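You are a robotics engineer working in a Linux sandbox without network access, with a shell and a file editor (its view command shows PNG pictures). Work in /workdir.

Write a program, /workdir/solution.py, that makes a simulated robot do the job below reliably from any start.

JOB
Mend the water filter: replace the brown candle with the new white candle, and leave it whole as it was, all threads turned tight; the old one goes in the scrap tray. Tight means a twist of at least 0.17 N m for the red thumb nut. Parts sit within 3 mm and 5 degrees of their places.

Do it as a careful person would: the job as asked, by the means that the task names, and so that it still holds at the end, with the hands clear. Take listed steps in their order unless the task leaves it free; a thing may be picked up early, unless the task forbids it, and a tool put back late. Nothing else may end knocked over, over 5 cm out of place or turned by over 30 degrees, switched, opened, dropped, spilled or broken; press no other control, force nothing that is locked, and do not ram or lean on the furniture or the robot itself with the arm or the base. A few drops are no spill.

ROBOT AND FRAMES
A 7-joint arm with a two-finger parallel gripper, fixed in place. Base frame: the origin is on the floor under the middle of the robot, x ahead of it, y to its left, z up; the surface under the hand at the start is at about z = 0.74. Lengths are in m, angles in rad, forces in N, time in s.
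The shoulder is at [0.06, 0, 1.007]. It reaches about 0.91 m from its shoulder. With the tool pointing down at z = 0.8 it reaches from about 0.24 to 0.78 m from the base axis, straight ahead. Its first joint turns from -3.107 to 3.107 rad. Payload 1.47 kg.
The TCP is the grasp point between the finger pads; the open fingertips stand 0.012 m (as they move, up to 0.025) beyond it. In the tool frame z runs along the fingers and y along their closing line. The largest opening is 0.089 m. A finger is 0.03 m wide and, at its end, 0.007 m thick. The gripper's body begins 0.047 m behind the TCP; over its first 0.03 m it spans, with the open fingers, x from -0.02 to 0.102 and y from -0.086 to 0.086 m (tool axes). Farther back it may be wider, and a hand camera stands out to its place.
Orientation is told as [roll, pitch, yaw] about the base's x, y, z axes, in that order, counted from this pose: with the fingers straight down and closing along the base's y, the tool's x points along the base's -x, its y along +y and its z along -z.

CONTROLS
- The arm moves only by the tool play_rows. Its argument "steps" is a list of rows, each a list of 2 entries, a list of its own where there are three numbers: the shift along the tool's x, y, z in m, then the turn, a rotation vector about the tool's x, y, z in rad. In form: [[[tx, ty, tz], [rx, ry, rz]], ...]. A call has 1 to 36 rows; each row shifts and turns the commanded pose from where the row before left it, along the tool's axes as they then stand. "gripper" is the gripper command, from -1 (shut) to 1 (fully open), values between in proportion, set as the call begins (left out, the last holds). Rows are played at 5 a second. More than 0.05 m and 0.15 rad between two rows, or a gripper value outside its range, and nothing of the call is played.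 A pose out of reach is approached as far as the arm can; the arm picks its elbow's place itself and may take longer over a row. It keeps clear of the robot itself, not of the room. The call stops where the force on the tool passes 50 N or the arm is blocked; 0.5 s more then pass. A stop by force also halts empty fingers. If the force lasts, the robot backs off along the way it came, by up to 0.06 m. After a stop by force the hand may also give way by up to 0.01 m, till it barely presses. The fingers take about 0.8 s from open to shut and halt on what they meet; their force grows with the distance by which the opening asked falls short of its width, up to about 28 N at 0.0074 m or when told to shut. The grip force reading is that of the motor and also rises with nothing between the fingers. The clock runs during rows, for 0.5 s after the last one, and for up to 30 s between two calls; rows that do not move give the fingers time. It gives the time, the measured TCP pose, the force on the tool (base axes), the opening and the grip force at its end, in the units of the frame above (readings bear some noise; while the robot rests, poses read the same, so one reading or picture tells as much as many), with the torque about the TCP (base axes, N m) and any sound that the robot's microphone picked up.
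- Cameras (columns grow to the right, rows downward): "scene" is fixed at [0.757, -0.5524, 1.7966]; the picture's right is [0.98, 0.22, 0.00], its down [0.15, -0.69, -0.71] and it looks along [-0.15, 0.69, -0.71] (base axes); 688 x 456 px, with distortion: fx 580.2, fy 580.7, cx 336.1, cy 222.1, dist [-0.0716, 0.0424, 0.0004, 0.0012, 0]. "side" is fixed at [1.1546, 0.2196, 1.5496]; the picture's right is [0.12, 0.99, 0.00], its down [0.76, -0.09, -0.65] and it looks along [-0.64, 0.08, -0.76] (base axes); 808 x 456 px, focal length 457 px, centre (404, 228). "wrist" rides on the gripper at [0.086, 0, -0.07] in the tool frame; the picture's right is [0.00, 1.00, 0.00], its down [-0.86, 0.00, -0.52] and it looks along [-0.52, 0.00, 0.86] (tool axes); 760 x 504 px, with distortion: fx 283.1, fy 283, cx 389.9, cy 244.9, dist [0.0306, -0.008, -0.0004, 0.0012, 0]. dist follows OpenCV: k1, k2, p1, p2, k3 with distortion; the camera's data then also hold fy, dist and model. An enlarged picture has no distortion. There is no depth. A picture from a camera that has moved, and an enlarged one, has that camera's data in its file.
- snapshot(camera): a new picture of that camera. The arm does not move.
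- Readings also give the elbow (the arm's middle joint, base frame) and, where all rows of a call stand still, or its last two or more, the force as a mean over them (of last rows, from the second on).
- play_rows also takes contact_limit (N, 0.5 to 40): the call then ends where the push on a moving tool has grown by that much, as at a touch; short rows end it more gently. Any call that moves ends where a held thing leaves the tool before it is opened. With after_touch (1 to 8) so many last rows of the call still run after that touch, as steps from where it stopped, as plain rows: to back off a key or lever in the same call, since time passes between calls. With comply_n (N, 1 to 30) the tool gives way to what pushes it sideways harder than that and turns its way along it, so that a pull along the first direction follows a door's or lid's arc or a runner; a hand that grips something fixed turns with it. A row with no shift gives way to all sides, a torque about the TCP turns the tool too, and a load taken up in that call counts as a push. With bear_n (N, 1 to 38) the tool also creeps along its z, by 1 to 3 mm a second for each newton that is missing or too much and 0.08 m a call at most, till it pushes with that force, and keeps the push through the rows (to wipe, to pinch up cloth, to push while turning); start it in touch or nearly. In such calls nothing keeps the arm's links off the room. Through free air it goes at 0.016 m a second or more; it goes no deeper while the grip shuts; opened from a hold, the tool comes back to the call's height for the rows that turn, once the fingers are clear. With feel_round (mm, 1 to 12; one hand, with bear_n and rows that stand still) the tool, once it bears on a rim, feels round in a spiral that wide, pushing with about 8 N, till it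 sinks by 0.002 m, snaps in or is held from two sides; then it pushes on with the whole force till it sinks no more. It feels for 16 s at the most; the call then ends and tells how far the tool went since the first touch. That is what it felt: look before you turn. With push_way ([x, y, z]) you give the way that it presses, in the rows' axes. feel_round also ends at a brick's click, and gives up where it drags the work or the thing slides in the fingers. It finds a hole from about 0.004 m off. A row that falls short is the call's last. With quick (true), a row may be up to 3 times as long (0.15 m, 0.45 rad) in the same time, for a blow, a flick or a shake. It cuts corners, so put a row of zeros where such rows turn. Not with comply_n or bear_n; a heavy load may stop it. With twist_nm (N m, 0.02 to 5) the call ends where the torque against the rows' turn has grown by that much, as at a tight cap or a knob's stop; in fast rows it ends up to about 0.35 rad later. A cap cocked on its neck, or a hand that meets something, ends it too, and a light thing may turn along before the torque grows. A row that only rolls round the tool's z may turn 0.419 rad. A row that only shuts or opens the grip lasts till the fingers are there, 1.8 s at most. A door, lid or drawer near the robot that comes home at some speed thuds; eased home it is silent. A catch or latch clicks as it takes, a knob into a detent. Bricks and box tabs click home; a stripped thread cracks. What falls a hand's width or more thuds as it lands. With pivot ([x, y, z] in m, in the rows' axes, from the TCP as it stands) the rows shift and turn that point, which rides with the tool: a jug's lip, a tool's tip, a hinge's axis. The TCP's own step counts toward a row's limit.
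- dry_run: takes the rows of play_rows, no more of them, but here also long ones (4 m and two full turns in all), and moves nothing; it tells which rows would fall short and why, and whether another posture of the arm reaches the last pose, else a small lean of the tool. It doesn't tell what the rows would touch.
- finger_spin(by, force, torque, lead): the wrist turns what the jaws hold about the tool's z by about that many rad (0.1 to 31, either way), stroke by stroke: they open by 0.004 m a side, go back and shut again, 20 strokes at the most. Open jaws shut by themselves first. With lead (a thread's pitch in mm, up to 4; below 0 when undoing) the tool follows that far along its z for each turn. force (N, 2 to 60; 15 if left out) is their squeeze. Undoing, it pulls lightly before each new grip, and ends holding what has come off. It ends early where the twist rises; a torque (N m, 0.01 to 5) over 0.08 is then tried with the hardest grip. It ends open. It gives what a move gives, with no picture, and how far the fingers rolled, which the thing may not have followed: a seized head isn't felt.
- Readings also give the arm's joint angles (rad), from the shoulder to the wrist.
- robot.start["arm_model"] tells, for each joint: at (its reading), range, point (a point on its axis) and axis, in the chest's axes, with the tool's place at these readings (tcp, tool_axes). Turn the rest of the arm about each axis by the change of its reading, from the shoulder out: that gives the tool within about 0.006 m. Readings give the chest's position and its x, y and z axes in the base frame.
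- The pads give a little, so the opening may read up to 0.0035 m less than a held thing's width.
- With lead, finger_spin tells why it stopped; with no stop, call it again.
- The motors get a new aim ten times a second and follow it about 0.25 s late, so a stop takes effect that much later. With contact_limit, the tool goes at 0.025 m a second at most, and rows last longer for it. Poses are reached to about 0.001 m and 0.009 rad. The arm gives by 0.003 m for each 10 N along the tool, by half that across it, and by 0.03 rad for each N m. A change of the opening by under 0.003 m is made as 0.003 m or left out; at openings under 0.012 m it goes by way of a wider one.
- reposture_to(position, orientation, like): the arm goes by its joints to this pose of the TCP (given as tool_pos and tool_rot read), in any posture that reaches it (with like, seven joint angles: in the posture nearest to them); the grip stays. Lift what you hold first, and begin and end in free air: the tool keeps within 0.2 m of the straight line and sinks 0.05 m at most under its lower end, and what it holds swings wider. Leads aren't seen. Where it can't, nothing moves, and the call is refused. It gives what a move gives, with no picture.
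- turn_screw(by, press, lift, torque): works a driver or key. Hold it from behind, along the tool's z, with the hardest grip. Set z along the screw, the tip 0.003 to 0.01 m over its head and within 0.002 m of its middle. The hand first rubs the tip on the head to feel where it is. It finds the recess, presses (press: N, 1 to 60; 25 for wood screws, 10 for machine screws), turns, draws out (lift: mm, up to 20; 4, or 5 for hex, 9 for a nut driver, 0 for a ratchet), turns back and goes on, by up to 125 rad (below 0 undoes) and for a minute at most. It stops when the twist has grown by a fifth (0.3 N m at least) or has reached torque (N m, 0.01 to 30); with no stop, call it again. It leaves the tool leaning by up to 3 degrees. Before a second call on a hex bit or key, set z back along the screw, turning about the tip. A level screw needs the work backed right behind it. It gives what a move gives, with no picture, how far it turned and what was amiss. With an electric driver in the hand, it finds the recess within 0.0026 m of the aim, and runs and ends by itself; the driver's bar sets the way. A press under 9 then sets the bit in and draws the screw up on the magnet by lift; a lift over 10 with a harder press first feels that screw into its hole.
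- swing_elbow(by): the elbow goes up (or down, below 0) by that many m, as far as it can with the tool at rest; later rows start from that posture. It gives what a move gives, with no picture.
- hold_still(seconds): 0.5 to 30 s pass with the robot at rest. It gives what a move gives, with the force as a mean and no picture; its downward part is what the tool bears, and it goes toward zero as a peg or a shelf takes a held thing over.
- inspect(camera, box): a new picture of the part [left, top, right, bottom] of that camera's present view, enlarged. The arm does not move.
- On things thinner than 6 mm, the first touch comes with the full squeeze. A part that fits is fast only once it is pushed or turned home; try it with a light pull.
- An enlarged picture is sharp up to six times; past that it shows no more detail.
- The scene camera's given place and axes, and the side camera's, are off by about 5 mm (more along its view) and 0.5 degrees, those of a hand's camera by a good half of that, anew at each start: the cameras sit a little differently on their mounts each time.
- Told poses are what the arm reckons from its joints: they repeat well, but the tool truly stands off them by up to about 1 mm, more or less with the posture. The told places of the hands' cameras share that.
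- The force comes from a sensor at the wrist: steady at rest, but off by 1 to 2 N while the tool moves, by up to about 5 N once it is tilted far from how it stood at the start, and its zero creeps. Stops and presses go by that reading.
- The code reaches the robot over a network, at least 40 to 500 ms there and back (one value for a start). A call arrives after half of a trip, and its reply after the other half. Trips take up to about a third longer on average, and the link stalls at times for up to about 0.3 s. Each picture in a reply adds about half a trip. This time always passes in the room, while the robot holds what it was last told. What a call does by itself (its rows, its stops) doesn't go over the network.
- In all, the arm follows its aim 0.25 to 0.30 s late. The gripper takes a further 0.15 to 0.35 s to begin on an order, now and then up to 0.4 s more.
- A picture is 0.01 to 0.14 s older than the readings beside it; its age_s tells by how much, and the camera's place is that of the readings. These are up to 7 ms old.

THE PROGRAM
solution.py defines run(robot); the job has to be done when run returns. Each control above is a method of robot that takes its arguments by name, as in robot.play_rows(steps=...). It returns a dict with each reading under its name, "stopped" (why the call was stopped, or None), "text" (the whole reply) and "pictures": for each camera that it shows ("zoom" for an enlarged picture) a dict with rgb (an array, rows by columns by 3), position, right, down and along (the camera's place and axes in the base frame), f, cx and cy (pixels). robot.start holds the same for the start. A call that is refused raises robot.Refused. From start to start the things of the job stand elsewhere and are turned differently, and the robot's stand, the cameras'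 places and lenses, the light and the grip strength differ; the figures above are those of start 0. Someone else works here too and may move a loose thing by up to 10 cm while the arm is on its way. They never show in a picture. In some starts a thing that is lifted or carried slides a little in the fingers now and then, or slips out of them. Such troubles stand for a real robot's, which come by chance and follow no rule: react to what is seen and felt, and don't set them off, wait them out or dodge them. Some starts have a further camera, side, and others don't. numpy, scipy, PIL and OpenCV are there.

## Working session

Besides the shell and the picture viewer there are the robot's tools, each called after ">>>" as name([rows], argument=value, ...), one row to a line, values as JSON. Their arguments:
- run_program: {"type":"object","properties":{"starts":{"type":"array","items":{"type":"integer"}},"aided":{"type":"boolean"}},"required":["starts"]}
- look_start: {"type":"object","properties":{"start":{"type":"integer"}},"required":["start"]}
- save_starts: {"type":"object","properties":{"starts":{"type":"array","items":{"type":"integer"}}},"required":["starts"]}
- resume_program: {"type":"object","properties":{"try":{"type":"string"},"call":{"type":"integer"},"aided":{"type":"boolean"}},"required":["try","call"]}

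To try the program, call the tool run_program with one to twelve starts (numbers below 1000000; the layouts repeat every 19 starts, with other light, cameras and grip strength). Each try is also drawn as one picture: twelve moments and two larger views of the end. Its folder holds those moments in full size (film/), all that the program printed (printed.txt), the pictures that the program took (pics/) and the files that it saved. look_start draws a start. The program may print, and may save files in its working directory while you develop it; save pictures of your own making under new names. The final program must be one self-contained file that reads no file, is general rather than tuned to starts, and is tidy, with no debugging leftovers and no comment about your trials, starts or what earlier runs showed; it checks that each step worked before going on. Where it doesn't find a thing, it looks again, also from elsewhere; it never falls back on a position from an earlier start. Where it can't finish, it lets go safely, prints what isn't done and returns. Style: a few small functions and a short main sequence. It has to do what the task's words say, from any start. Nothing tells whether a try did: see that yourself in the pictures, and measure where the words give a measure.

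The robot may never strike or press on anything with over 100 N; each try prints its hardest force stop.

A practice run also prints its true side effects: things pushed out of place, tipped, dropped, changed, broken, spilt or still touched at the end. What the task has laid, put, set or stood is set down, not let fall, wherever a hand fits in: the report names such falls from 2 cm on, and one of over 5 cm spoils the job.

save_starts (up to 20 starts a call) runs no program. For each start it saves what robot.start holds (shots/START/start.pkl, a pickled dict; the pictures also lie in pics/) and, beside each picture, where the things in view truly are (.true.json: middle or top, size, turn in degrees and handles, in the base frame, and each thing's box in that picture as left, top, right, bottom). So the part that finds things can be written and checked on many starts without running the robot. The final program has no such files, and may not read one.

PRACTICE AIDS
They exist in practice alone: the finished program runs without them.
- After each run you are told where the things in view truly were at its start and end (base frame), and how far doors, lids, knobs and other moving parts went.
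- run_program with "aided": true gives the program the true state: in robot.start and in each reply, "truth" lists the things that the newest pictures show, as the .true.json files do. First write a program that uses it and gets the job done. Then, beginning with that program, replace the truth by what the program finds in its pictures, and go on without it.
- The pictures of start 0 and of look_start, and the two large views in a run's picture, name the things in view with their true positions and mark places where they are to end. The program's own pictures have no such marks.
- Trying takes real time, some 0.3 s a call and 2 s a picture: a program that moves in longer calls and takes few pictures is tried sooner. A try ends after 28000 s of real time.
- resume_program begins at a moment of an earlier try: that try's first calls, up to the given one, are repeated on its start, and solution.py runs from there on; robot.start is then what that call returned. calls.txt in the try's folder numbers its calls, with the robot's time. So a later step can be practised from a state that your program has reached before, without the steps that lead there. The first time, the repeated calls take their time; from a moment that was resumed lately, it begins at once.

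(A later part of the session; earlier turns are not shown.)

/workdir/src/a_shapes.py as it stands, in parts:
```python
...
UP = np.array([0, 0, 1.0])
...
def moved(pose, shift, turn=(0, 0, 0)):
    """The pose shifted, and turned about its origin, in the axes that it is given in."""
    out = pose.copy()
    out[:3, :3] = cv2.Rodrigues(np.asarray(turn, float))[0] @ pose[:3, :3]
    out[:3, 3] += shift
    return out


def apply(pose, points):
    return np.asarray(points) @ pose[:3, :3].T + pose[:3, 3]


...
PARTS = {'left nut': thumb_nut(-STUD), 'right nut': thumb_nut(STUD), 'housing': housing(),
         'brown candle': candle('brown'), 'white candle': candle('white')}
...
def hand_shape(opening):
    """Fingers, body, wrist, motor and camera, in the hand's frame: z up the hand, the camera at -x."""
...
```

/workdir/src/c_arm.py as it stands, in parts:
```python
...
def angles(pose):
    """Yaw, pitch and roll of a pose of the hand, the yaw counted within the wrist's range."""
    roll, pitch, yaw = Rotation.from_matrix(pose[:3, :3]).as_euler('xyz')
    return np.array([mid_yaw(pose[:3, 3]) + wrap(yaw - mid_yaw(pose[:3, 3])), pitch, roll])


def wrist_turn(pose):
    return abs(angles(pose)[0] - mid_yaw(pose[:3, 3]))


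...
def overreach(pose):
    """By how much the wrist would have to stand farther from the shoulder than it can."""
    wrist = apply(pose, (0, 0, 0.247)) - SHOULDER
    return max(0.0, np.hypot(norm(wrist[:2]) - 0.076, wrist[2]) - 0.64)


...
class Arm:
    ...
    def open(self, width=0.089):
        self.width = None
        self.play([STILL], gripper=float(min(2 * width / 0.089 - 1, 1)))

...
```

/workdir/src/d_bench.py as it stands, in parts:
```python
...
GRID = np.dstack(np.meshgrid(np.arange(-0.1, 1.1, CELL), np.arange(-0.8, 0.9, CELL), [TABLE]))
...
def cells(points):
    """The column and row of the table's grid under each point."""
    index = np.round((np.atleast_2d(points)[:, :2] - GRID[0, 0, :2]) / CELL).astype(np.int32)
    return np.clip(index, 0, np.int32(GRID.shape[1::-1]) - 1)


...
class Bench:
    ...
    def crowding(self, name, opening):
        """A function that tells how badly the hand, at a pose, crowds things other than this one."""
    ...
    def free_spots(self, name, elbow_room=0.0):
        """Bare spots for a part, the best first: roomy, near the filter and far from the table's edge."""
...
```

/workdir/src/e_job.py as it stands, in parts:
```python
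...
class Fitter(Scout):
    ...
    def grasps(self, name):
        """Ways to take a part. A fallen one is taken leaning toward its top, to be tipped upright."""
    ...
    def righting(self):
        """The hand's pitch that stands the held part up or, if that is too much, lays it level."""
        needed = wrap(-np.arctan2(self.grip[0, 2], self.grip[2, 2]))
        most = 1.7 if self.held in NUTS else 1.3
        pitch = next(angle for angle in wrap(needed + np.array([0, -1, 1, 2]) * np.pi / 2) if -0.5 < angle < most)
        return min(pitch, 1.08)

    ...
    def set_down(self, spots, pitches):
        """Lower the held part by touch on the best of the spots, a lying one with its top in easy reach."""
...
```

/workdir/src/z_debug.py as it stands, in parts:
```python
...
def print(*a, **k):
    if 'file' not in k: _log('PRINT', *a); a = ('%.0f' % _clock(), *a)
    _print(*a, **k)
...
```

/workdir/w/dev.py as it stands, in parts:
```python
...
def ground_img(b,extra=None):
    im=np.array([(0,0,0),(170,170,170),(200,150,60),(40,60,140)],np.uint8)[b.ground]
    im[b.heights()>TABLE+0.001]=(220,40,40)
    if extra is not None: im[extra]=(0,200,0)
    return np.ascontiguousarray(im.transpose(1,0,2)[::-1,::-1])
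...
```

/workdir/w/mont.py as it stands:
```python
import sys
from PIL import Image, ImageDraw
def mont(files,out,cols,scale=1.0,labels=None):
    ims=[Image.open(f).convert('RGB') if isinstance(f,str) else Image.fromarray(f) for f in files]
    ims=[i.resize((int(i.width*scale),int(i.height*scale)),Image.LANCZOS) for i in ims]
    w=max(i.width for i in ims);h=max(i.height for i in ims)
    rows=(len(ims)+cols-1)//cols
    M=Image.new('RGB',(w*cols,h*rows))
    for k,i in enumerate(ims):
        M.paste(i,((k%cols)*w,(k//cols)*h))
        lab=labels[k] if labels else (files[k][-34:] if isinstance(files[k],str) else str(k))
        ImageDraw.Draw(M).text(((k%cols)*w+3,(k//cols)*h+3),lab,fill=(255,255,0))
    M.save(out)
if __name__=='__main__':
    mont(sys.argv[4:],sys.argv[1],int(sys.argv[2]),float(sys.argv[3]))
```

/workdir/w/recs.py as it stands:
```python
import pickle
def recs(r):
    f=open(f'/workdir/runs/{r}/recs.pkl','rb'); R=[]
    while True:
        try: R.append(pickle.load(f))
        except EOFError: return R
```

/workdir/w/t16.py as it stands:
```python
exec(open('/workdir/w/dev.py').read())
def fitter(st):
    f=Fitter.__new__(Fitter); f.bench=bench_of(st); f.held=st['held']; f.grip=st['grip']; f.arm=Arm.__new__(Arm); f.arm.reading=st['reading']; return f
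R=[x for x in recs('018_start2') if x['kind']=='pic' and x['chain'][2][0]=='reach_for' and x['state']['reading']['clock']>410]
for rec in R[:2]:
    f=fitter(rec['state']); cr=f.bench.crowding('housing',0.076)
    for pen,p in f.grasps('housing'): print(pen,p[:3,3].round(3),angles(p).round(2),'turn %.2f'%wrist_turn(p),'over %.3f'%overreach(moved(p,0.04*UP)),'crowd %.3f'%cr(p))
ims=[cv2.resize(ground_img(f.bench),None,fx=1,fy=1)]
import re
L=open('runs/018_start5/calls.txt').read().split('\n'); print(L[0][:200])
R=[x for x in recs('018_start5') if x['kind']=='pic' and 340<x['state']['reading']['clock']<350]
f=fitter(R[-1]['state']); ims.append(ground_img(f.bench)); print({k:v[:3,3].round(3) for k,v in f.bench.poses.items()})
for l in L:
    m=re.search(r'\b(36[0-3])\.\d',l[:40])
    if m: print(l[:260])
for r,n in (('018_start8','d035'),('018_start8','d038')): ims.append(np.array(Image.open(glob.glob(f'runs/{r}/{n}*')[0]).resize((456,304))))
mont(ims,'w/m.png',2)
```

>>> run_program(starts=[3,5,8,9,12,15], aided=true)

```text
start 3: the program ran to its end; ended at 854 s after 479 calls; force stops 0; side effects: none; picture: runs/020_start3/film.png
truly, at the start (base frame, m): filter base middle [0.575, 0.161, 0.814], turned -45.0 degrees; white candle middle [0.469, 0.345, 0.78], turned -18.0 degrees; filter housing middle [0.581, 0.167, 0.821], turned -45.0 degrees; red thumb nut middle [0.549, 0.199, 0.88], turned -45.0 degrees; red thumb nut middle [0.613, 0.134, 0.88], turned -45.0 degrees; brown candle middle [0.581, 0.167, 0.81], turned -45.0 degrees; scrap tray top [0.742, 0.034, 0.744], turned -44.0 degrees; milk powder sachet middle [0.507, 0.08, 0.748], turned -46.0 degrees
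truly, at the end (base frame, m): filter base middle [0.576, 0.161, 0.814], turned -45.0 degrees; white candle middle [0.581, 0.167, 0.81], turned -138.0 degrees; filter housing middle [0.581, 0.168, 0.822], turned 135.0 degrees; red thumb nut middle [0.365, 0.324, 0.747], turned 88.0 degrees; red thumb nut middle [0.356, 0.142, 0.747], turned -72.0 degrees; brown candle middle [0.742, 0.034, 0.784], turned -47.0 degrees; scrap tray top [0.742, 0.034, 0.744], turned -44.0 degrees; milk powder sachet middle [0.507, 0.08, 0.748], turned -46.0 degrees; scrap tray middle [0.742, 0.034, 0.751], turned -44.0 degrees; water filter leaflet middle [0.539, 0.499, 0.883], turned -38.0 degrees; locking tab middle [0.834, 0.46, 1.001], turned to -0.0 degrees (shut 0.0, open 90.0); tall cardboard box middle [0.894, 0.398, 0.885], turned -45.0 degrees; locking tongue middle [0.826, 0.469, 1.017], turned to -6.0 degrees (shut 0.0, open 60.0); crank cap middle [0.951, 0.173, 0.747], turned 37.0 degrees; peanut bag middle [0.911, 0.417, 0.902], turned -45.0 degrees; cardboard box lid middle [0.99, 0.294, 1.029], turned to 179.5 degrees (shut 0.0, open 180.0)
truly, parts that move: locking tongue turns from 0 (shut) to 60 (open) degrees: -6 at the start, -6 to -6 on the way, -6 at the end; locking tab turns from 0 (shut) to 90 (open) degrees: -0 at the start, -0 to -0 on the way, -0 at the end; cardboard box lid turns from 0 (shut) to 180 (open) degrees: 179.5 at the start, 179.5 to 179.5 on the way, 179.5 at the end; tuck flap turns from 0 (shut) to 90 (open) degrees: 3 at the start, 3 to 3 on the way, 3 at the end; lamp shade turns from -50 (shut) to 40 (open) degrees: 0 at the start, 0 to 0 on the way, 0 at the end; lamp gooseneck turns from -70 (shut) to 70 (open) degrees: -0 at the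 start, -0 to -0 on the way, -0 at the end
181 The left nut: injected drop nut side. Trying again.
330 The right nut: injected drop nut flip. Trying again.
451 The housing: injected drop housing topple. Trying again.
612 The white candle: injected drop white topple. Trying again.
781 The housing: it is no longer where it was. Trying again.
852 Stopped: test ends. Not done: put on the left nut, put on the right nut, run down the left nut, run down the r

start 5: the program ran to its end; ended at 619 s after 337 calls; force stops 0; side effects: none; picture: runs/020_start5/film.png
truly, at the start (base frame, m): filter base middle [0.529, 0.314, 0.814], turned -37.0 degrees; white candle middle [0.382, 0.466, 0.78], turned -55.0 degrees; filter housing middle [0.534, 0.32, 0.821], turned -37.0 degrees; red thumb nut middle [0.497, 0.347, 0.88], turned -37.0 degrees; red thumb nut middle [0.571, 0.292, 0.88], turned -37.0 degrees; brown candle middle [0.534, 0.32, 0.81], turned -37.0 degrees; scrap tray top [0.657, 0.215, 0.744], turned -45.0 degrees; milk powder sachet middle [0.474, 0.223, 0.748], turned -37.0 degrees; water filter leaflet middle [0.455, 0.659, 0.883], turned -44.0 degrees
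truly, at the end (base frame, m): filter base middle [0.529, 0.314, 0.814], turned -37.0 degrees; white candle middle [0.382, 0.466, 0.78], turned -55.0 degrees; filter housing middle [0.319, 0.381, 0.783], turned -127.0 degrees; red thumb nut middle [0.331, 0.506, 0.747], turned 31.0 degrees; red thumb nut middle [0.254, 0.545, 0.747], turned 105.0 degrees; brown candle middle [0.534, 0.32, 0.81], turned -37.0 degrees; scrap tray top [0.657, 0.215, 0.744], turned -45.0 degrees; milk powder sachet middle [0.474, 0.223, 0.748], turned -37.0 degrees; water filter leaflet middle [0.455, 0.659, 0.883], turned -44.0 degrees; scrap tray middle [0.657, 0.215, 0.751], turned -45.0 degrees
truly, parts that move: locking tongue turns from 0 (shut) to 60 (open) degrees: -6 at the start, -6 to -6 on the way, -6 at the end; locking tab turns from 0 (shut) to 90 (open) degrees: -0 at the start, -0 to -0 on the way, -0 at the end; cardboard box lid turns from 0 (shut) to 180 (open) degrees: 179.5 at the start, 179.5 to 179.5 on the way, 179.5 at the end; tuck flap turns from 0 (shut) to 90 (open) degrees: 3 at the start, 3 to 3 on the way, 3 at the end; lamp shade turns from -50 (shut) to 40 (open) degrees: 0 at the start, 0 to 0 on the way, 0 at the end; lamp gooseneck turns from -70 (shut) to 70 (open) degrees: -0 at the start, -0 to -0 on the way, -0 at the end; lamp neck turns from -35 (shut) to 30 (open) degrees: 0.2 at the start, 0.2 to 0.2 on the way, 0.2 at the end
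228 The left nut: injected drop nut side. Trying again.
407 The right nut: injected drop nut flip. Trying again.
493 The housing: injected drop housing topple. Trying again.
553 Stopped: the arm does not reach where the housing is or has to go. Not done: take off the housing, put the bro

start 8: the program ran to its end; ended at 618 s after 395 calls; force stops 0; side effects: none; picture: runs/020_start8/film.png
truly, at the start (base frame, m): filter base middle [0.562, 0.274, 0.814], turned -39.0 degrees; white candle middle [0.464, 0.39, 0.78], turned -21.0 degrees; filter housing middle [0.567, 0.28, 0.821], turned -39.0 degrees; red thumb nut middle [0.531, 0.309, 0.88], turned -39.0 degrees; red thumb nut middle [0.602, 0.251, 0.88], turned -39.0 degrees; brown candle middle [0.567, 0.28, 0.81], turned -39.0 degrees; scrap tray top [0.692, 0.13, 0.744], turned -42.0 degrees; lamp shade middle [0.362, 0.807, 0.979], turned to 0.0 degrees (shut -50.0, open 40.0); lamp gooseneck middle [0.3, 0.841, 0.967], turned to -0.0 degrees (shut -70.0, open 70.0); lamp neck middle [0.252, 0.871, 0.913], turned to 0.2 degrees (shut -35.0, open 30.0)
truly, at the end (base frame, m): filter base middle [0.562, 0.274, 0.814], turned -39.0 degrees; white candle middle [0.464, 0.39, 0.78], turned -21.0 degrees; filter housing middle [0.338, 0.49, 0.768], turned -68.0 degrees; red thumb nut middle [0.342, 0.547, 0.747], turned 111.0 degrees; red thumb nut middle [0.395, 0.313, 0.747], turned 56.0 degrees; brown candle middle [0.567, 0.28, 0.81], turned -39.0 degrees; scrap tray top [0.692, 0.13, 0.744], turned -42.0 degrees; water filter leaflet middle [0.55, 0.566, 0.883], turned -45.0 degrees; milk powder sachet middle [0.503, 0.186, 0.748], turned -39.0 degrees; lamp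 shade middle [0.362, 0.807, 0.979], turned to 0.0 degrees (shut -50.0, open 40.0); lamp button middle [0.225, 0.824, 0.766], slid to -0.0 (shut 0.0, open 0.003)
truly, parts that move: lamp shade turns from -50 (shut) to 40 (open) degrees: 0 at the start, 0 to 0 on the way, 0 at the end; lamp gooseneck turns from -70 (shut) to 70 (open) degrees: -0 at the start, -0 to -0 on the way, -0 at the end; lamp neck turns from -35 (shut) to 30 (open) degrees: 0.2 at the start, 0.2 to 0.2 on the way, 0.2 at the end; locking tongue turns from 0 (shut) to 60 (open) degrees: -6 at the start, -6 to -6 on the way, -6 at the end; locking tab turns from 0 (shut) to 90 (open) degrees: -0 at the start, -0 to -0 on the way, -0 at the end; cardboard box lid turns from 0 (shut) to 180 (open) degrees: 179.5 at the start, 179.5 to 179.5 on the way, 179.5 at the end; lamp button slides from 0 (shut) to 3 (open) mm: -0 at the start, -0 to -0 on the way, -0 at the end
191 The left nut: injected drop nut side. Trying again.
354 The right nut: injected drop nut flip. Trying again.
404 The right nut: it slipped in the fingers. Trying again.
531 The housing: injected drop housing topple. Trying again.
584 Stopped: the arm does not reach where the housing is or has to go. Not done: take off the housing, put the bro

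start 9: the program ran to its end; ended at 689 s after 393 calls; force stops 0; side effects: none; picture: runs/020_start9/film.png
truly, at the start (base frame, m): filter base middle [0.538, 0.328, 0.814], turned -43.0 degrees; white candle middle [0.436, 0.442, 0.78], turned -49.0 degrees; filter housing middle [0.543, 0.333, 0.821], turned -43.0 degrees; red thumb nut middle [0.509, 0.365, 0.88], turned -43.0 degrees; red thumb nut middle [0.577, 0.302, 0.88], turned -43.0 degrees; brown candle middle [0.543, 0.333, 0.81], turned -43.0 degrees; scrap tray top [0.625, 0.178, 0.744], turned -56.0 degrees; milk powder sachet middle [0.473, 0.243, 0.748], turned -43.0 degrees; scrap tray middle [0.625, 0.178, 0.751], turned -56.0 degrees
truly, at the end (base frame, m): filter base middle [0.537, 0.327, 0.814], turned -43.0 degrees; white candle middle [0.436, 0.442, 0.78], turned -49.0 degrees; filter housing middle [0.266, 0.542, 0.768], turned 117.0 degrees; red thumb nut middle [0.379, 0.356, 0.747], turned -2.0 degrees; red thumb nut middle [0.411, 0.31, 0.747], turned 151.0 degrees; brown candle middle [0.543, 0.333, 0.81], turned -43.0 degrees; scrap tray top [0.625, 0.178, 0.744], turned -56.0 degrees; water filter leaflet middle [0.49, 0.641, 0.883], turned -39.0 degrees; milk powder sachet middle [0.473, 0.243, 0.748], turned -43.0 degrees; lamp shade middle [0.327, 0.842, 0.979], turned to 0.0 degrees (shut -50.0, open 40.0); lamp gooseneck middle [0.265, 0.876, 0.967], turned to -0.0 degrees (shut -70.0, open 70.0); lamp neck middle [0.217, 0.907, 0.913], turned to 0.2 degrees (shut -35.0, open 30.0)
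truly, parts that move: locking tongue turns from 0 (shut) to 60 (open) degrees: -6 at the start, -6 to -6 on the way, -6 at the end; locking tab turns from 0 (shut) to 90 (open) degrees: -0 at the start, -0 to -0 on the way, -0 at the end; lamp shade turns from -50 (shut) to 40 (open) degrees: 0 at the start, 0 to 0 on the way, 0 at the end; lamp gooseneck turns from -70 (shut) to 70 (open) degrees: -0 at the start, -0 to -0 on the way, -0 at the end; lamp neck turns from -35 (shut) to 30 (open) degrees: 0.2 at the start, 0.2 to 0.2 on the way, 0.2 at the end; lamp button slides from 0 (shut) to 3 (open) mm: -0 at the start, -0 to -0 on the way, -0 at the end
207 The left nut: injected drop nut side. Trying again.
377 The right nut: injected drop nut flip. Trying again.
579 The housing: injected drop housing topple. Trying again.
635 Stopped: the arm does not reach where the housing is or has to go. Not done: take off the housing, put the bro

start 12: the program ran to its end; ended at 1227 s after 566 calls; force stops 0; side effects: none; picture: runs/020_start12/film.png
truly, at the start (base frame, m): filter base middle [0.565, 0.181, 0.814], turned -12.0 degrees; white candle middle [0.488, 0.309, 0.78], turned -21.0 degrees; filter housing middle [0.567, 0.189, 0.821], turned -12.0 degrees; red thumb nut middle [0.522, 0.199, 0.88], turned -12.0 degrees; red thumb nut middle [0.612, 0.179, 0.88], turned -12.0 degrees; brown candle middle [0.567, 0.189, 0.81], turned -12.0 degrees; scrap tray top [0.782, 0.084, 0.744], turned -33.0 degrees; water filter leaflet middle [0.558, 0.513, 0.883], turned -42.0 degrees
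truly, at the end (base frame, m): filter base middle [0.565, 0.181, 0.814], turned -12.0 degrees; white candle middle [0.567, 0.189, 0.81], turned -44.0 degrees; filter housing middle [0.566, 0.189, 0.821], turned 168.0 degrees; red thumb nut middle [0.661, 0.058, 0.747], turned 95.0 degrees; red thumb nut middle [0.581, 0.318, 0.747], turned 62.0 degrees; brown candle middle [0.775, 0.085, 0.784], turned -162.0 degrees; scrap tray top [0.782, 0.084, 0.744], turned -33.0 degrees; milk powder sachet middle [0.552, 0.076, 0.748], turned -12.0 degrees; scrap tray middle [0.782, 0.084, 0.751], turned -33.0 degrees; water filter leaflet middle [0.59, 0.548, 0.883], turned -49.0 degrees; locking tab middle [0.87, 0.496, 1.001], turned to -0.0 degrees (shut 0.0, open 90.0); locking tongue middle [0.861, 0.505, 1.017], turned to -6.0 degrees (shut 0.0, open 60.0); tall cardboard box middle [0.929, 0.434, 0.885], turned -45.0 degrees
truly, parts that move: locking tongue turns from 0 (shut) to 60 (open) degrees: -6 at the start, -6 to -6 on the way, -6 at the end; locking tab turns from 0 (shut) to 90 (open) degrees: -0 at the start, -0 to -0 on the way, -0 at the end; cardboard box lid turns from 0 (shut) to 180 (open) degrees: 179.5 at the start, 179.5 to 179.5 on the way, 179.5 at the end; tuck flap turns from 0 (shut) to 90 (open) degrees: 3 at the start, 3 to 3 on the way, 3 at the end; lamp shade turns from -50 (shut) to 40 (open) degrees: 0 at the start, 0 to 0.1 on the way, 0.1 at the end; lamp gooseneck turns from -70 (shut) to 70 (open) degrees: 0.1 at the start, 0.1 to 0.1 on the way, 0.1 at the end; lamp neck turns from -35 (shut) to 30 (open) degrees: 0.2 at the start, 0.2 to 0.2 on the way, 0.2 at the end; lamp button slides from 0 (shut) to 3 (open) mm: -0 at the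 start, -0 to -0 on the way, -0 at the end
215 The left nut: injected drop nut side. Trying again.
394 The right nut: injected drop nut flip. Trying again.
672 The housing: injected drop housing topple. Trying again.
726 The housing: it slipped in the fingers. Trying again.
842 The housing: it is no longer where it was. Trying again.
1027 The white candle: injected drop white topple. Trying again.
1222 Stopped: test ends. Not done: put on the left nut, put on the right nut, run down the left nut, run down the r

start 15: the program ran to its end; ended at 1131 s after 636 calls; force stops 0; side effects: none; picture: runs/020_start15/film.png
truly, at the start (base frame, m): filter base middle [0.528, 0.283, 0.814], turned -70.0 degrees; white candle middle [0.404, 0.42, 0.78], turned -17.0 degrees; filter housing middle [0.535, 0.286, 0.821], turned -70.0 degrees; red thumb nut middle [0.519, 0.329, 0.88], turned -70.0 degrees; red thumb nut middle [0.551, 0.242, 0.88], turned -70.0 degrees; brown candle middle [0.535, 0.286, 0.81], turned -70.0 degrees; scrap tray top [0.651, 0.133, 0.744], turned -55.0 degrees; water filter leaflet middle [0.508, 0.589, 0.883], turned -47.0 degrees; lamp shade middle [0.292, 0.807, 0.979], turned to 0.0 degrees (shut -50.0, open 40.0); milk powder sachet middle [0.432, 0.237, 0.748], turned -70.0 degrees
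truly, at the end (base frame, m): filter base middle [0.528, 0.283, 0.814], turned -70.0 degrees; white candle middle [0.436, 0.43, 0.758], turned -9.0 degrees; filter housing middle [0.36, 0.331, 0.791], turned -11.0 degrees; red thumb nut middle [0.274, 0.417, 0.747], turned 76.0 degrees; red thumb nut middle [0.352, 0.5, 0.747], turned 30.0 degrees; brown candle middle [0.651, 0.135, 0.784], turned -69.0 degrees; scrap tray top [0.651, 0.133, 0.744], turned -55.0 degrees; water filter leaflet middle [0.508, 0.589, 0.883], turned -47.0 degrees; milk powder sachet middle [0.432, 0.237, 0.748], turned -70.0 degrees; locking tongue middle [0.79, 0.575, 1.017], turned to -6.0 degrees (shut 0.0, open 60.0); locking tab middle [0.799, 0.567, 1.001], turned to -0.0 degrees (shut 0.0, open 90.0); scrap tray middle [0.651, 0.133, 0.751], turned -55.0 degrees; lamp shade middle [0.292, 0.807, 0.979], turned to 0.0 degrees (shut -50.0, open 40.0); lunch box lid middle [0.592, 0.796, 0.802], turned -54.0 degrees; tall cardboard box middle [0.858, 0.505, 0.885], turned -45.0 degrees
truly, parts that move: lamp shade turns from -50 (shut) to 40 (open) degrees: 0 at the start, 0 to 0 on the way, 0 at the end; locking tongue turns from 0 (shut) to 60 (open) degrees: -6 at the start, -6 to -6 on the way, -6 at the end; locking tab turns from 0 (shut) to 90 (open) degrees: -0 at the start, -0 to -0 on the way, -0 at the end; cardboard box lid turns from 0 (shut) to 180 (open) degrees: 179.5 at the start, 179.5 to 179.5 on the way, 179.5 at the end; tuck flap turns from 0 (shut) to 90 (open) degrees: 3 at the start, 3 to 3 on the way, 3 at the end; lamp gooseneck turns from -70 (shut) to 70 (open) degrees: -0 at the start, -0 to -0 on the way, -0 at the end; lamp neck turns from -35 (shut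) to 30 (open) degrees: 0.2 at the start, 0.2 to 0.2 on the way, 0.2 at the end; lamp button slides from 0 (shut) to 3 (open) mm: -0 at the start, -0 to -0 on the way, -0 at the end
200 The left nut: injected drop nut side. Trying again.
367 The right nut: injected drop nut flip. Trying again.
440 The housing: injected drop housing topple. Trying again.
676 The white candle: injected drop white topple. Trying again.
1126 Stopped: the white candle would not go to its place. Not done: put on the white candle, put on the housing, pu
```

```bash
cd /workdir && cat > w/moves.py <<'EOF'
import sys; exec(open('/workdir/w/recs.py').read())
import numpy as np
for r in sys.argv[1:]:
    last={}
    for rec in recs(r):
        if rec['kind']!='pic': continue
        for t in rec['truth']:
            if t['name'] in ('water filter leaflet','filter base','scrap tray') and 'centre' in t:
                c=np.array(t['centre']); k=t['name']; now=rec['state']['reading']['clock']
                if k in last and np.linalg.norm(c-last[k][0])>0.003: print(r,k,last[k][1],'->',now,last[k][0],c)
                last[k]=(c,now)
EOF
python3 w/moves.py 020_start3 020_start12; for s in 5 8 9; do grep -v "fit \|best " runs/020_start$s/log.txt | grep -B9 "Stopped" | cut -c1-130; echo; done; grep -v "fit \|best " runs/020_start15/log.txt | awk '$1>674 && $1<830' | cut -c1-150
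```

```text
020_start3 water filter leaflet 713.3 -> 734.4 [0.517 0.479 0.883] [0.539 0.499 0.883]
020_start12 water filter leaflet 456.2 -> 492.8 [0.558 0.513 0.883] [0.59  0.548 0.883]
 492.8   PRINT The housing: injected drop housing topple. Trying again.
 492.8   back_off 
 497.1   search housing 
 515.0       true housing [-0.6 -0.2  0.7] tilt 71 71
 515.0   pick housing 
 527.3       true housing [0.1 0.7 1.1] tilt 71 71
 545.7   park (-0.0170 -0.0000 -0.0873 y-0.00 t0.24)
 547.9    unwind 
 552.7       true housing [-0.1  0.5  0.4] tilt 39 39
 552.7  PRINT Stopped: the arm does not reach where the housing is or has to go. Not done: take off the housing, put the bro

 530.8   back_off 
 533.9   search housing 
 535.5    unwind 
 552.8       true housing [-0.2 -0.7  0.7] tilt 71 71
 552.8   pick housing 
 563.8       true housing [-0.9  0.5  0.8] tilt 71 71
 576.5   park (-0.0175 -0.0000 -0.0866 y-0.00 t0.25)
 578.5    unwind 
 584.2       true housing [ 0.3 -1.2 -0.3] tilt 31 32
 584.2  PRINT Stopped: the arm does not reach where the housing is or has to go. Not done: take off the housing, put the bro

 579.4   PRINT The housing: injected drop housing topple. Trying again.
 579.4   back_off 
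 583.3   search housing 
 601.0       true housing [-1.4 -0.1  0.7] tilt 71 71
 601.0   pick housing 
 613.4       true housing [-0.3  0.7  1.1] tilt 71 71
 628.4   park (-0.0176 0.0000 -0.0865 y-0.00 t0.24)
 630.4    unwind 
 634.7       true housing [-0.6 -0.3 -0.3] tilt 36 36
 634.7  PRINT Stopped: the arm does not reach where the housing is or has to go. Not done: take off the housing, put the bro

 675.8   INJECT white topple [('white candle', [0.216, 0.521, 0.758], 90), ('brown candle', [0.651, 0.135, 0.784], 0)]
 675.8   PRINT The white candle: injected drop white topple. Trying again.
 675.8   back_off 
 679.2   search white candle 
 680.9    unwind 
 695.8       true white candle [0.4 0.3 0.3] tilt 90 90
 695.8   pick white candle 
 709.4       true white candle [0.1 0.1 0.3] tilt 90 90
 725.5   park (-0.0496 -0.0000 -0.0132 y1.57 t1.57)
 727.9       true white candle [0.5 1.  1.2] tilt 90 91
 741.8    . 7 3 [0.4347, 0.4181, 0.7717] j7 -0.616 F [-0.2, -0.9, 0.0] T 0.02 o 0.0355 28.2 stopped in row 6: the force on the tool changed by
 741.8    release (-0.0498 -0.0000 -0.0116 y1.57 t1.58)
 750.0      true white candle [-0.1  0.6  1.5] tilt 90 90
 750.0   pick white candle 
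 758.9       true white candle [0.5 0.3 1.5] tilt 90 90
 774.4   park (-0.0498 -0.0000 -0.0151 y1.57 t1.57)
 776.8       true white candle [0.  0.1 0.3] tilt 90 90
 791.0    . 7 3 [0.4349, 0.4197, 0.7739] j7 -0.609 F [0.1, -1.0, 0.3] T 0.02 o 0.0352 28.0 stopped in row 7: the force on the tool changed by
 791.0    release (-0.0491 0.0000 -0.0163 y1.57 t1.57)
 798.3      true white candle [ 0.3  0.3 -0.5] tilt 90 90
 798.3   pick white candle 
 807.3       true white candle [ 0.3 -0.3 -0.5] tilt 90 90
 823.3   park (-0.0500 0.0000 -0.0152 y1.57 t1.56)
 825.5       true white candle [ 0.1 -0.1  0.3] tilt 90 90
```

```bash
cd /workdir && grep -v "fit \|best " runs/020_start3/log.txt | awk '$1>690 && $1<740' | cut -c1-170;  grep -v "fit \|best " runs/020_start12/log.txt | awk '$1>440 && $1<500' | cut -c1-170; cat > w/t17.py <<'EOF'
exec(open('/workdir/w/dev.py').read())
exec(open('/workdir/w/t16.py').read().split('R=[x')[0].split('\n',1)[1])
ims=[]
def show(f,poses):
    m=np.zeros(GRID.shape[:2],np.uint8)
    for goal in poses:
        for s in hand_shape(0.044): cv2.polylines(m,[cv2.convexHull(cells(apply(goal,s.points)))],True,1)
    ims.append(cv2.resize(ground_img(f.bench,m>0)[30:250,0:240],None,fx=2,fy=2,interpolation=cv2.INTER_NEAREST))
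for r,a,b in (('020_start3',700,736),('020_start12',450,495)):
    for x in recs(r):
        st=x['state']; R=st['reading']
        if x['kind']=='pic' and a<R['clock']<b:
            print(r,R['clock'],[c for c,_ in x['chain'][:3]],R['tool_pos'],R['tool_rot'],R['joint angles'])
            if x['chain'][0][0]=='check_grip':
                f=fitter(st); f.failed=[]; f.arm.can_reach=lambda p: True
                class Done(Exception): pass
                def tr(goal): print('  goal',goal[:3,3].round(3),angles(goal).round(2),f.bench.crowding(f.held,PARTS[f.held].width+0.02)(moved(goal,-0.035*UP))); show(f,[goal]); raise Done
                f.travel=tr; S=f.bench.free_spots(f.held,0.06)
                try: f.set_down([s for s in S if norm(s-S[0])<0.08],[f.righting()])
                except Done: pass
R=[x for x in recs('020_start15') if x['kind']=='pic' and x['chain'][2][0]=='reach_for' and x['state']['reading']['clock']>700]
for rec in R[:2]:
    f=fitter(rec['state']); cr=f.bench.crowding('white candle',0.056)
    for pen,p in f.grasps('white candle'): print(pen,p[:3,3].round(3),angles(p).round(2),'turn %.2f'%wrist_turn(p),'over %.3f'%overreach(moved(p,0.04*UP)),'crowd %.3f'%cr(p))
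show(f,[f.grasps('white candle')[0][1]])
mont(ims,'w/m.png',3)
EOF
python3 w/t17.py
```

```text
 695.8       true white candle [-0.1  0.2  0.7] tilt 90 90
 710.6   park (0.0441 0.0000 -0.0382 y-1.57 t1.07)
 713.3       true white candle [-0.1  0.3  0.7] tilt 62 62
 727.0    . 7 3 [0.4553, 0.2704, 0.7968] j7 -2.756 F [0.5, -0.8, -0.7] T -0.16 o 0.0351 27.5 stopped in row 6: the force on the tool changed by
 727.0    release (0.0435 0.0010 -0.0378 y-1.57 t1.07)
 734.4      true white candle [-0.2  0.8  0.3] tilt 0 0
 734.4   pick white candle 
 738.8       true white candle [0.1 0.5 0.3] tilt 0 0
 452.6   park (0.0033 0.0000 -0.0162 y0.77 t2.79)
 456.2       true right nut [-0.5 -0.   0.1] tilt 160 158
 478.3    release (0.0045 -0.0001 -0.0164 y0.78 t2.75)
 492.8      true right nut [-1.5 -0.1  0.5] tilt 90 90
 492.8   pick right nut 
020_start3 713.3 ['park', 'g', '<lambda>'] [0.4609, 0.2764, 0.9694] [0.002, -0.004, 0.262] [0.576, 0.054, 0.028, 1.97, -0.002, 1.114, -2.798]
020_start3 713.3 ['check_grip', '_c', '_c2'] [0.4609, 0.2764, 0.9694] [0.002, -0.004, 0.262] [0.576, 0.054, 0.028, 1.97, -0.002, 1.114, -2.798]
  goal [0.456 0.271 0.832] [ 0.26  1.07 -0.  ] 0.0
020_start3 734.4 ['close_up', 'glance', 'find'] [0.4432, 0.268, 0.9363] [0.004, 0.0, -0.798] [0.117, 0.028, 0.497, 2.105, -0.014, 1.009, -1.723]
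020_start12 456.2 ['park', 'g', 'action'] [0.527, 0.2916, 0.9405] [-0.005, 0.0, -0.26] [0.487, 0.291, 0.08, 1.745, -0.03, 1.108, -2.302]
020_start12 456.2 ['check_grip', '_c', '_c2'] [0.527, 0.2916, 0.9405] [-0.005, 0.0, -0.26] [0.487, 0.291, 0.08, 1.745, -0.03, 1.108, -2.302]
  goal [0.387 0.248 0.799] [-4.45  1.08  0.  ] 0.0005843958859790277
020_start12 492.8 ['close_up', 'glance', 'find'] [0.5282, 0.2913, 0.9345] [-0.002, 0.002, -0.22] [0.412, 0.302, 0.164, 1.754, -0.054, 1.093, -2.328]
0 [0.214 0.505 0.771] [-4.87 -0.5   0.  ] turn 3.00 over 0.000 crowd 0.000
0.015 [0.214 0.507 0.772] [-4.87 -0.3   0.  ] turn 3.00 over 0.000 crowd 0.000
0.05 [0.215 0.511 0.772] [-1.73 -0.    0.  ] turn 0.14 over 0.000 crowd 0.000
0 [0.44  0.41  0.772] [-4.87 -0.5  -0.  ] turn 2.55 over 0.000 crowd 0.941
0.015 [0.441 0.413 0.773] [-4.87 -0.3   0.  ] turn 2.56 over 0.000 crowd 0.679
0.05 [0.441 0.417 0.773] [-1.73  0.    0.  ] turn 0.58 over 0.000 crowd 0.000
```

View /workdir/w/m.png

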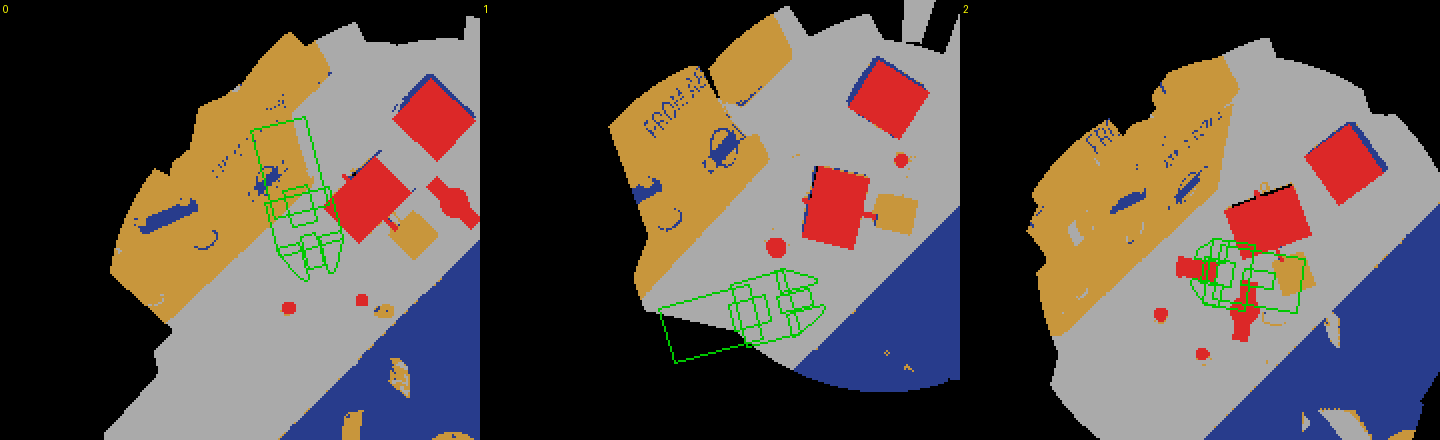

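```bash
cd /workdir && awk '$2>540 && $2<553' runs/020_start5/calls.txt | head -12; cat > solution.py <<'EOF'
import numpy as np
def run(robot):
    r = robot.start
    print(r['tool_pos'], r['tool_rot'], r['joint angles'])
    x, y, z = r['tool_pos']; out = float(np.arctan2(y, x - 0.06))
    for pos, rot, like in [([x, y, z], [0, 0, -0.65], True), ([x, y, z], [0, 0, -0.65], False), ([x, y, z + 0.1], [0, 0, -0.65], True), ([x, y, z], [0, 0, out - np.pi], True),
                           ([x, y, z + 0.1], [0, 0, out - np.pi], True), ([0.06 + 0.45 * np.cos(out), 0.45 * np.sin(out), z + 0.05], [0, 0, out - np.pi], True)]:
        try:
            q = robot.reposture_to(position=pos, orientation=rot, **(dict(like=[out, 0, 0, 1.8, 0, 1.4, float(out - rot[2] - np.pi)]) if like else {}))
            print('OK', pos, rot, like, q['tool_pos'], q['tool_rot'], q['joint angles'], q['text'][:200]); return
        except robot.Refused as e: print('refused', pos, rot, like, e)
EOF
```

```text
235 541.1 s play_rows
236 545.7 s play_rows
237 547.9 s play_rows
238 550.5 s play_rows
239 551.6 s play_rows
240 552.7 s play_rows
```

```bash
cd /workdir; ls; ls src w; wc -l src/*.py; cat solution.py; cat w/build.sh; cat w/sub.py
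```

```text
pics
runs
shots
solution.py
src
src_bak1
src_bak2
start0
w
src:
a_shapes.py
b_sight.py
c_arm.py
d_bench.py
e_job.py
z_debug.py
z_exp1.py
z_exp2.py
z_exp3.py
z_inject.py
z_state.py

w:
build.sh
dev.py
lib0.py
m.png
m1.png
m2.png
mont.py
moves.py
ortho.py
recs.py
solution_015.py
state.py
stats.py
sub.py
t1.py
t10.py
t11.py
t12.py
t13.py
t14.py
t15.py
t16.py
t17.py
t2.py
t3.py
t4.py
t5.py
t6.py
t7.py
t8.py
t9.py
tw.py
  192 src/a_shapes.py
  205 src/b_sight.py
  146 src/c_arm.py
  165 src/d_bench.py
  493 src/e_job.py
  112 src/z_debug.py
   49 src/z_exp1.py
   34 src/z_exp2.py
   11 src/z_exp3.py
   33 src/z_inject.py
    8 src/z_state.py
 1448 total
import numpy as np
def run(robot):
    r = robot.start
    print(r['tool_pos'], r['tool_rot'], r['joint angles'])
    x, y, z = r['tool_pos']; out = float(np.arctan2(y, x - 0.06))
    for pos, rot, like in [([x, y, z], [0, 0, -0.65], True), ([x, y, z], [0, 0, -0.65], False), ([x, y, z + 0.1], [0, 0, -0.65], True), ([x, y, z], [0, 0, out - np.pi], True),
                           ([x, y, z + 0.1], [0, 0, out - np.pi], True), ([0.06 + 0.45 * np.cos(out), 0.45 * np.sin(out), z + 0.05], [0, 0, out - np.pi], True)]:
        try:
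            q = robot.reposture_to(position=pos, orientation=rot, **(dict(like=[out, 0, 0, 1.8, 0, 1.4, float(out - rot[2] - np.pi)]) if like else {}))
            print('OK', pos, rot, like, q['tool_pos'], q['tool_rot'], q['joint angles'], q['text'][:200]); return
        except robot.Refused as e: print('refused', pos, rot, like, e)
#!/bin/bash
cd /workdir; cat src/[a-y]_*.py > solution.py
for f in "$@"; do cat src/$f.py >> solution.py; done
python3 -c "import ast;ast.parse(open('solution.py').read())" && wc -l solution.py
def sub(f, a, b, n=1):
    f={'A':'a_shapes','B':'b_sight','C':'c_arm','D':'d_bench','E':'e_job','Z':'z_debug'}.get(f,f); f='/workdir/src/%s.py'%f
    s=open(f).read(); assert s.count(a)>=1, (f,a)
    if n==1: assert s.count(a)==1, (f,a,s.count(a))
    open(f,'w').write(s.replace(a,b))
```

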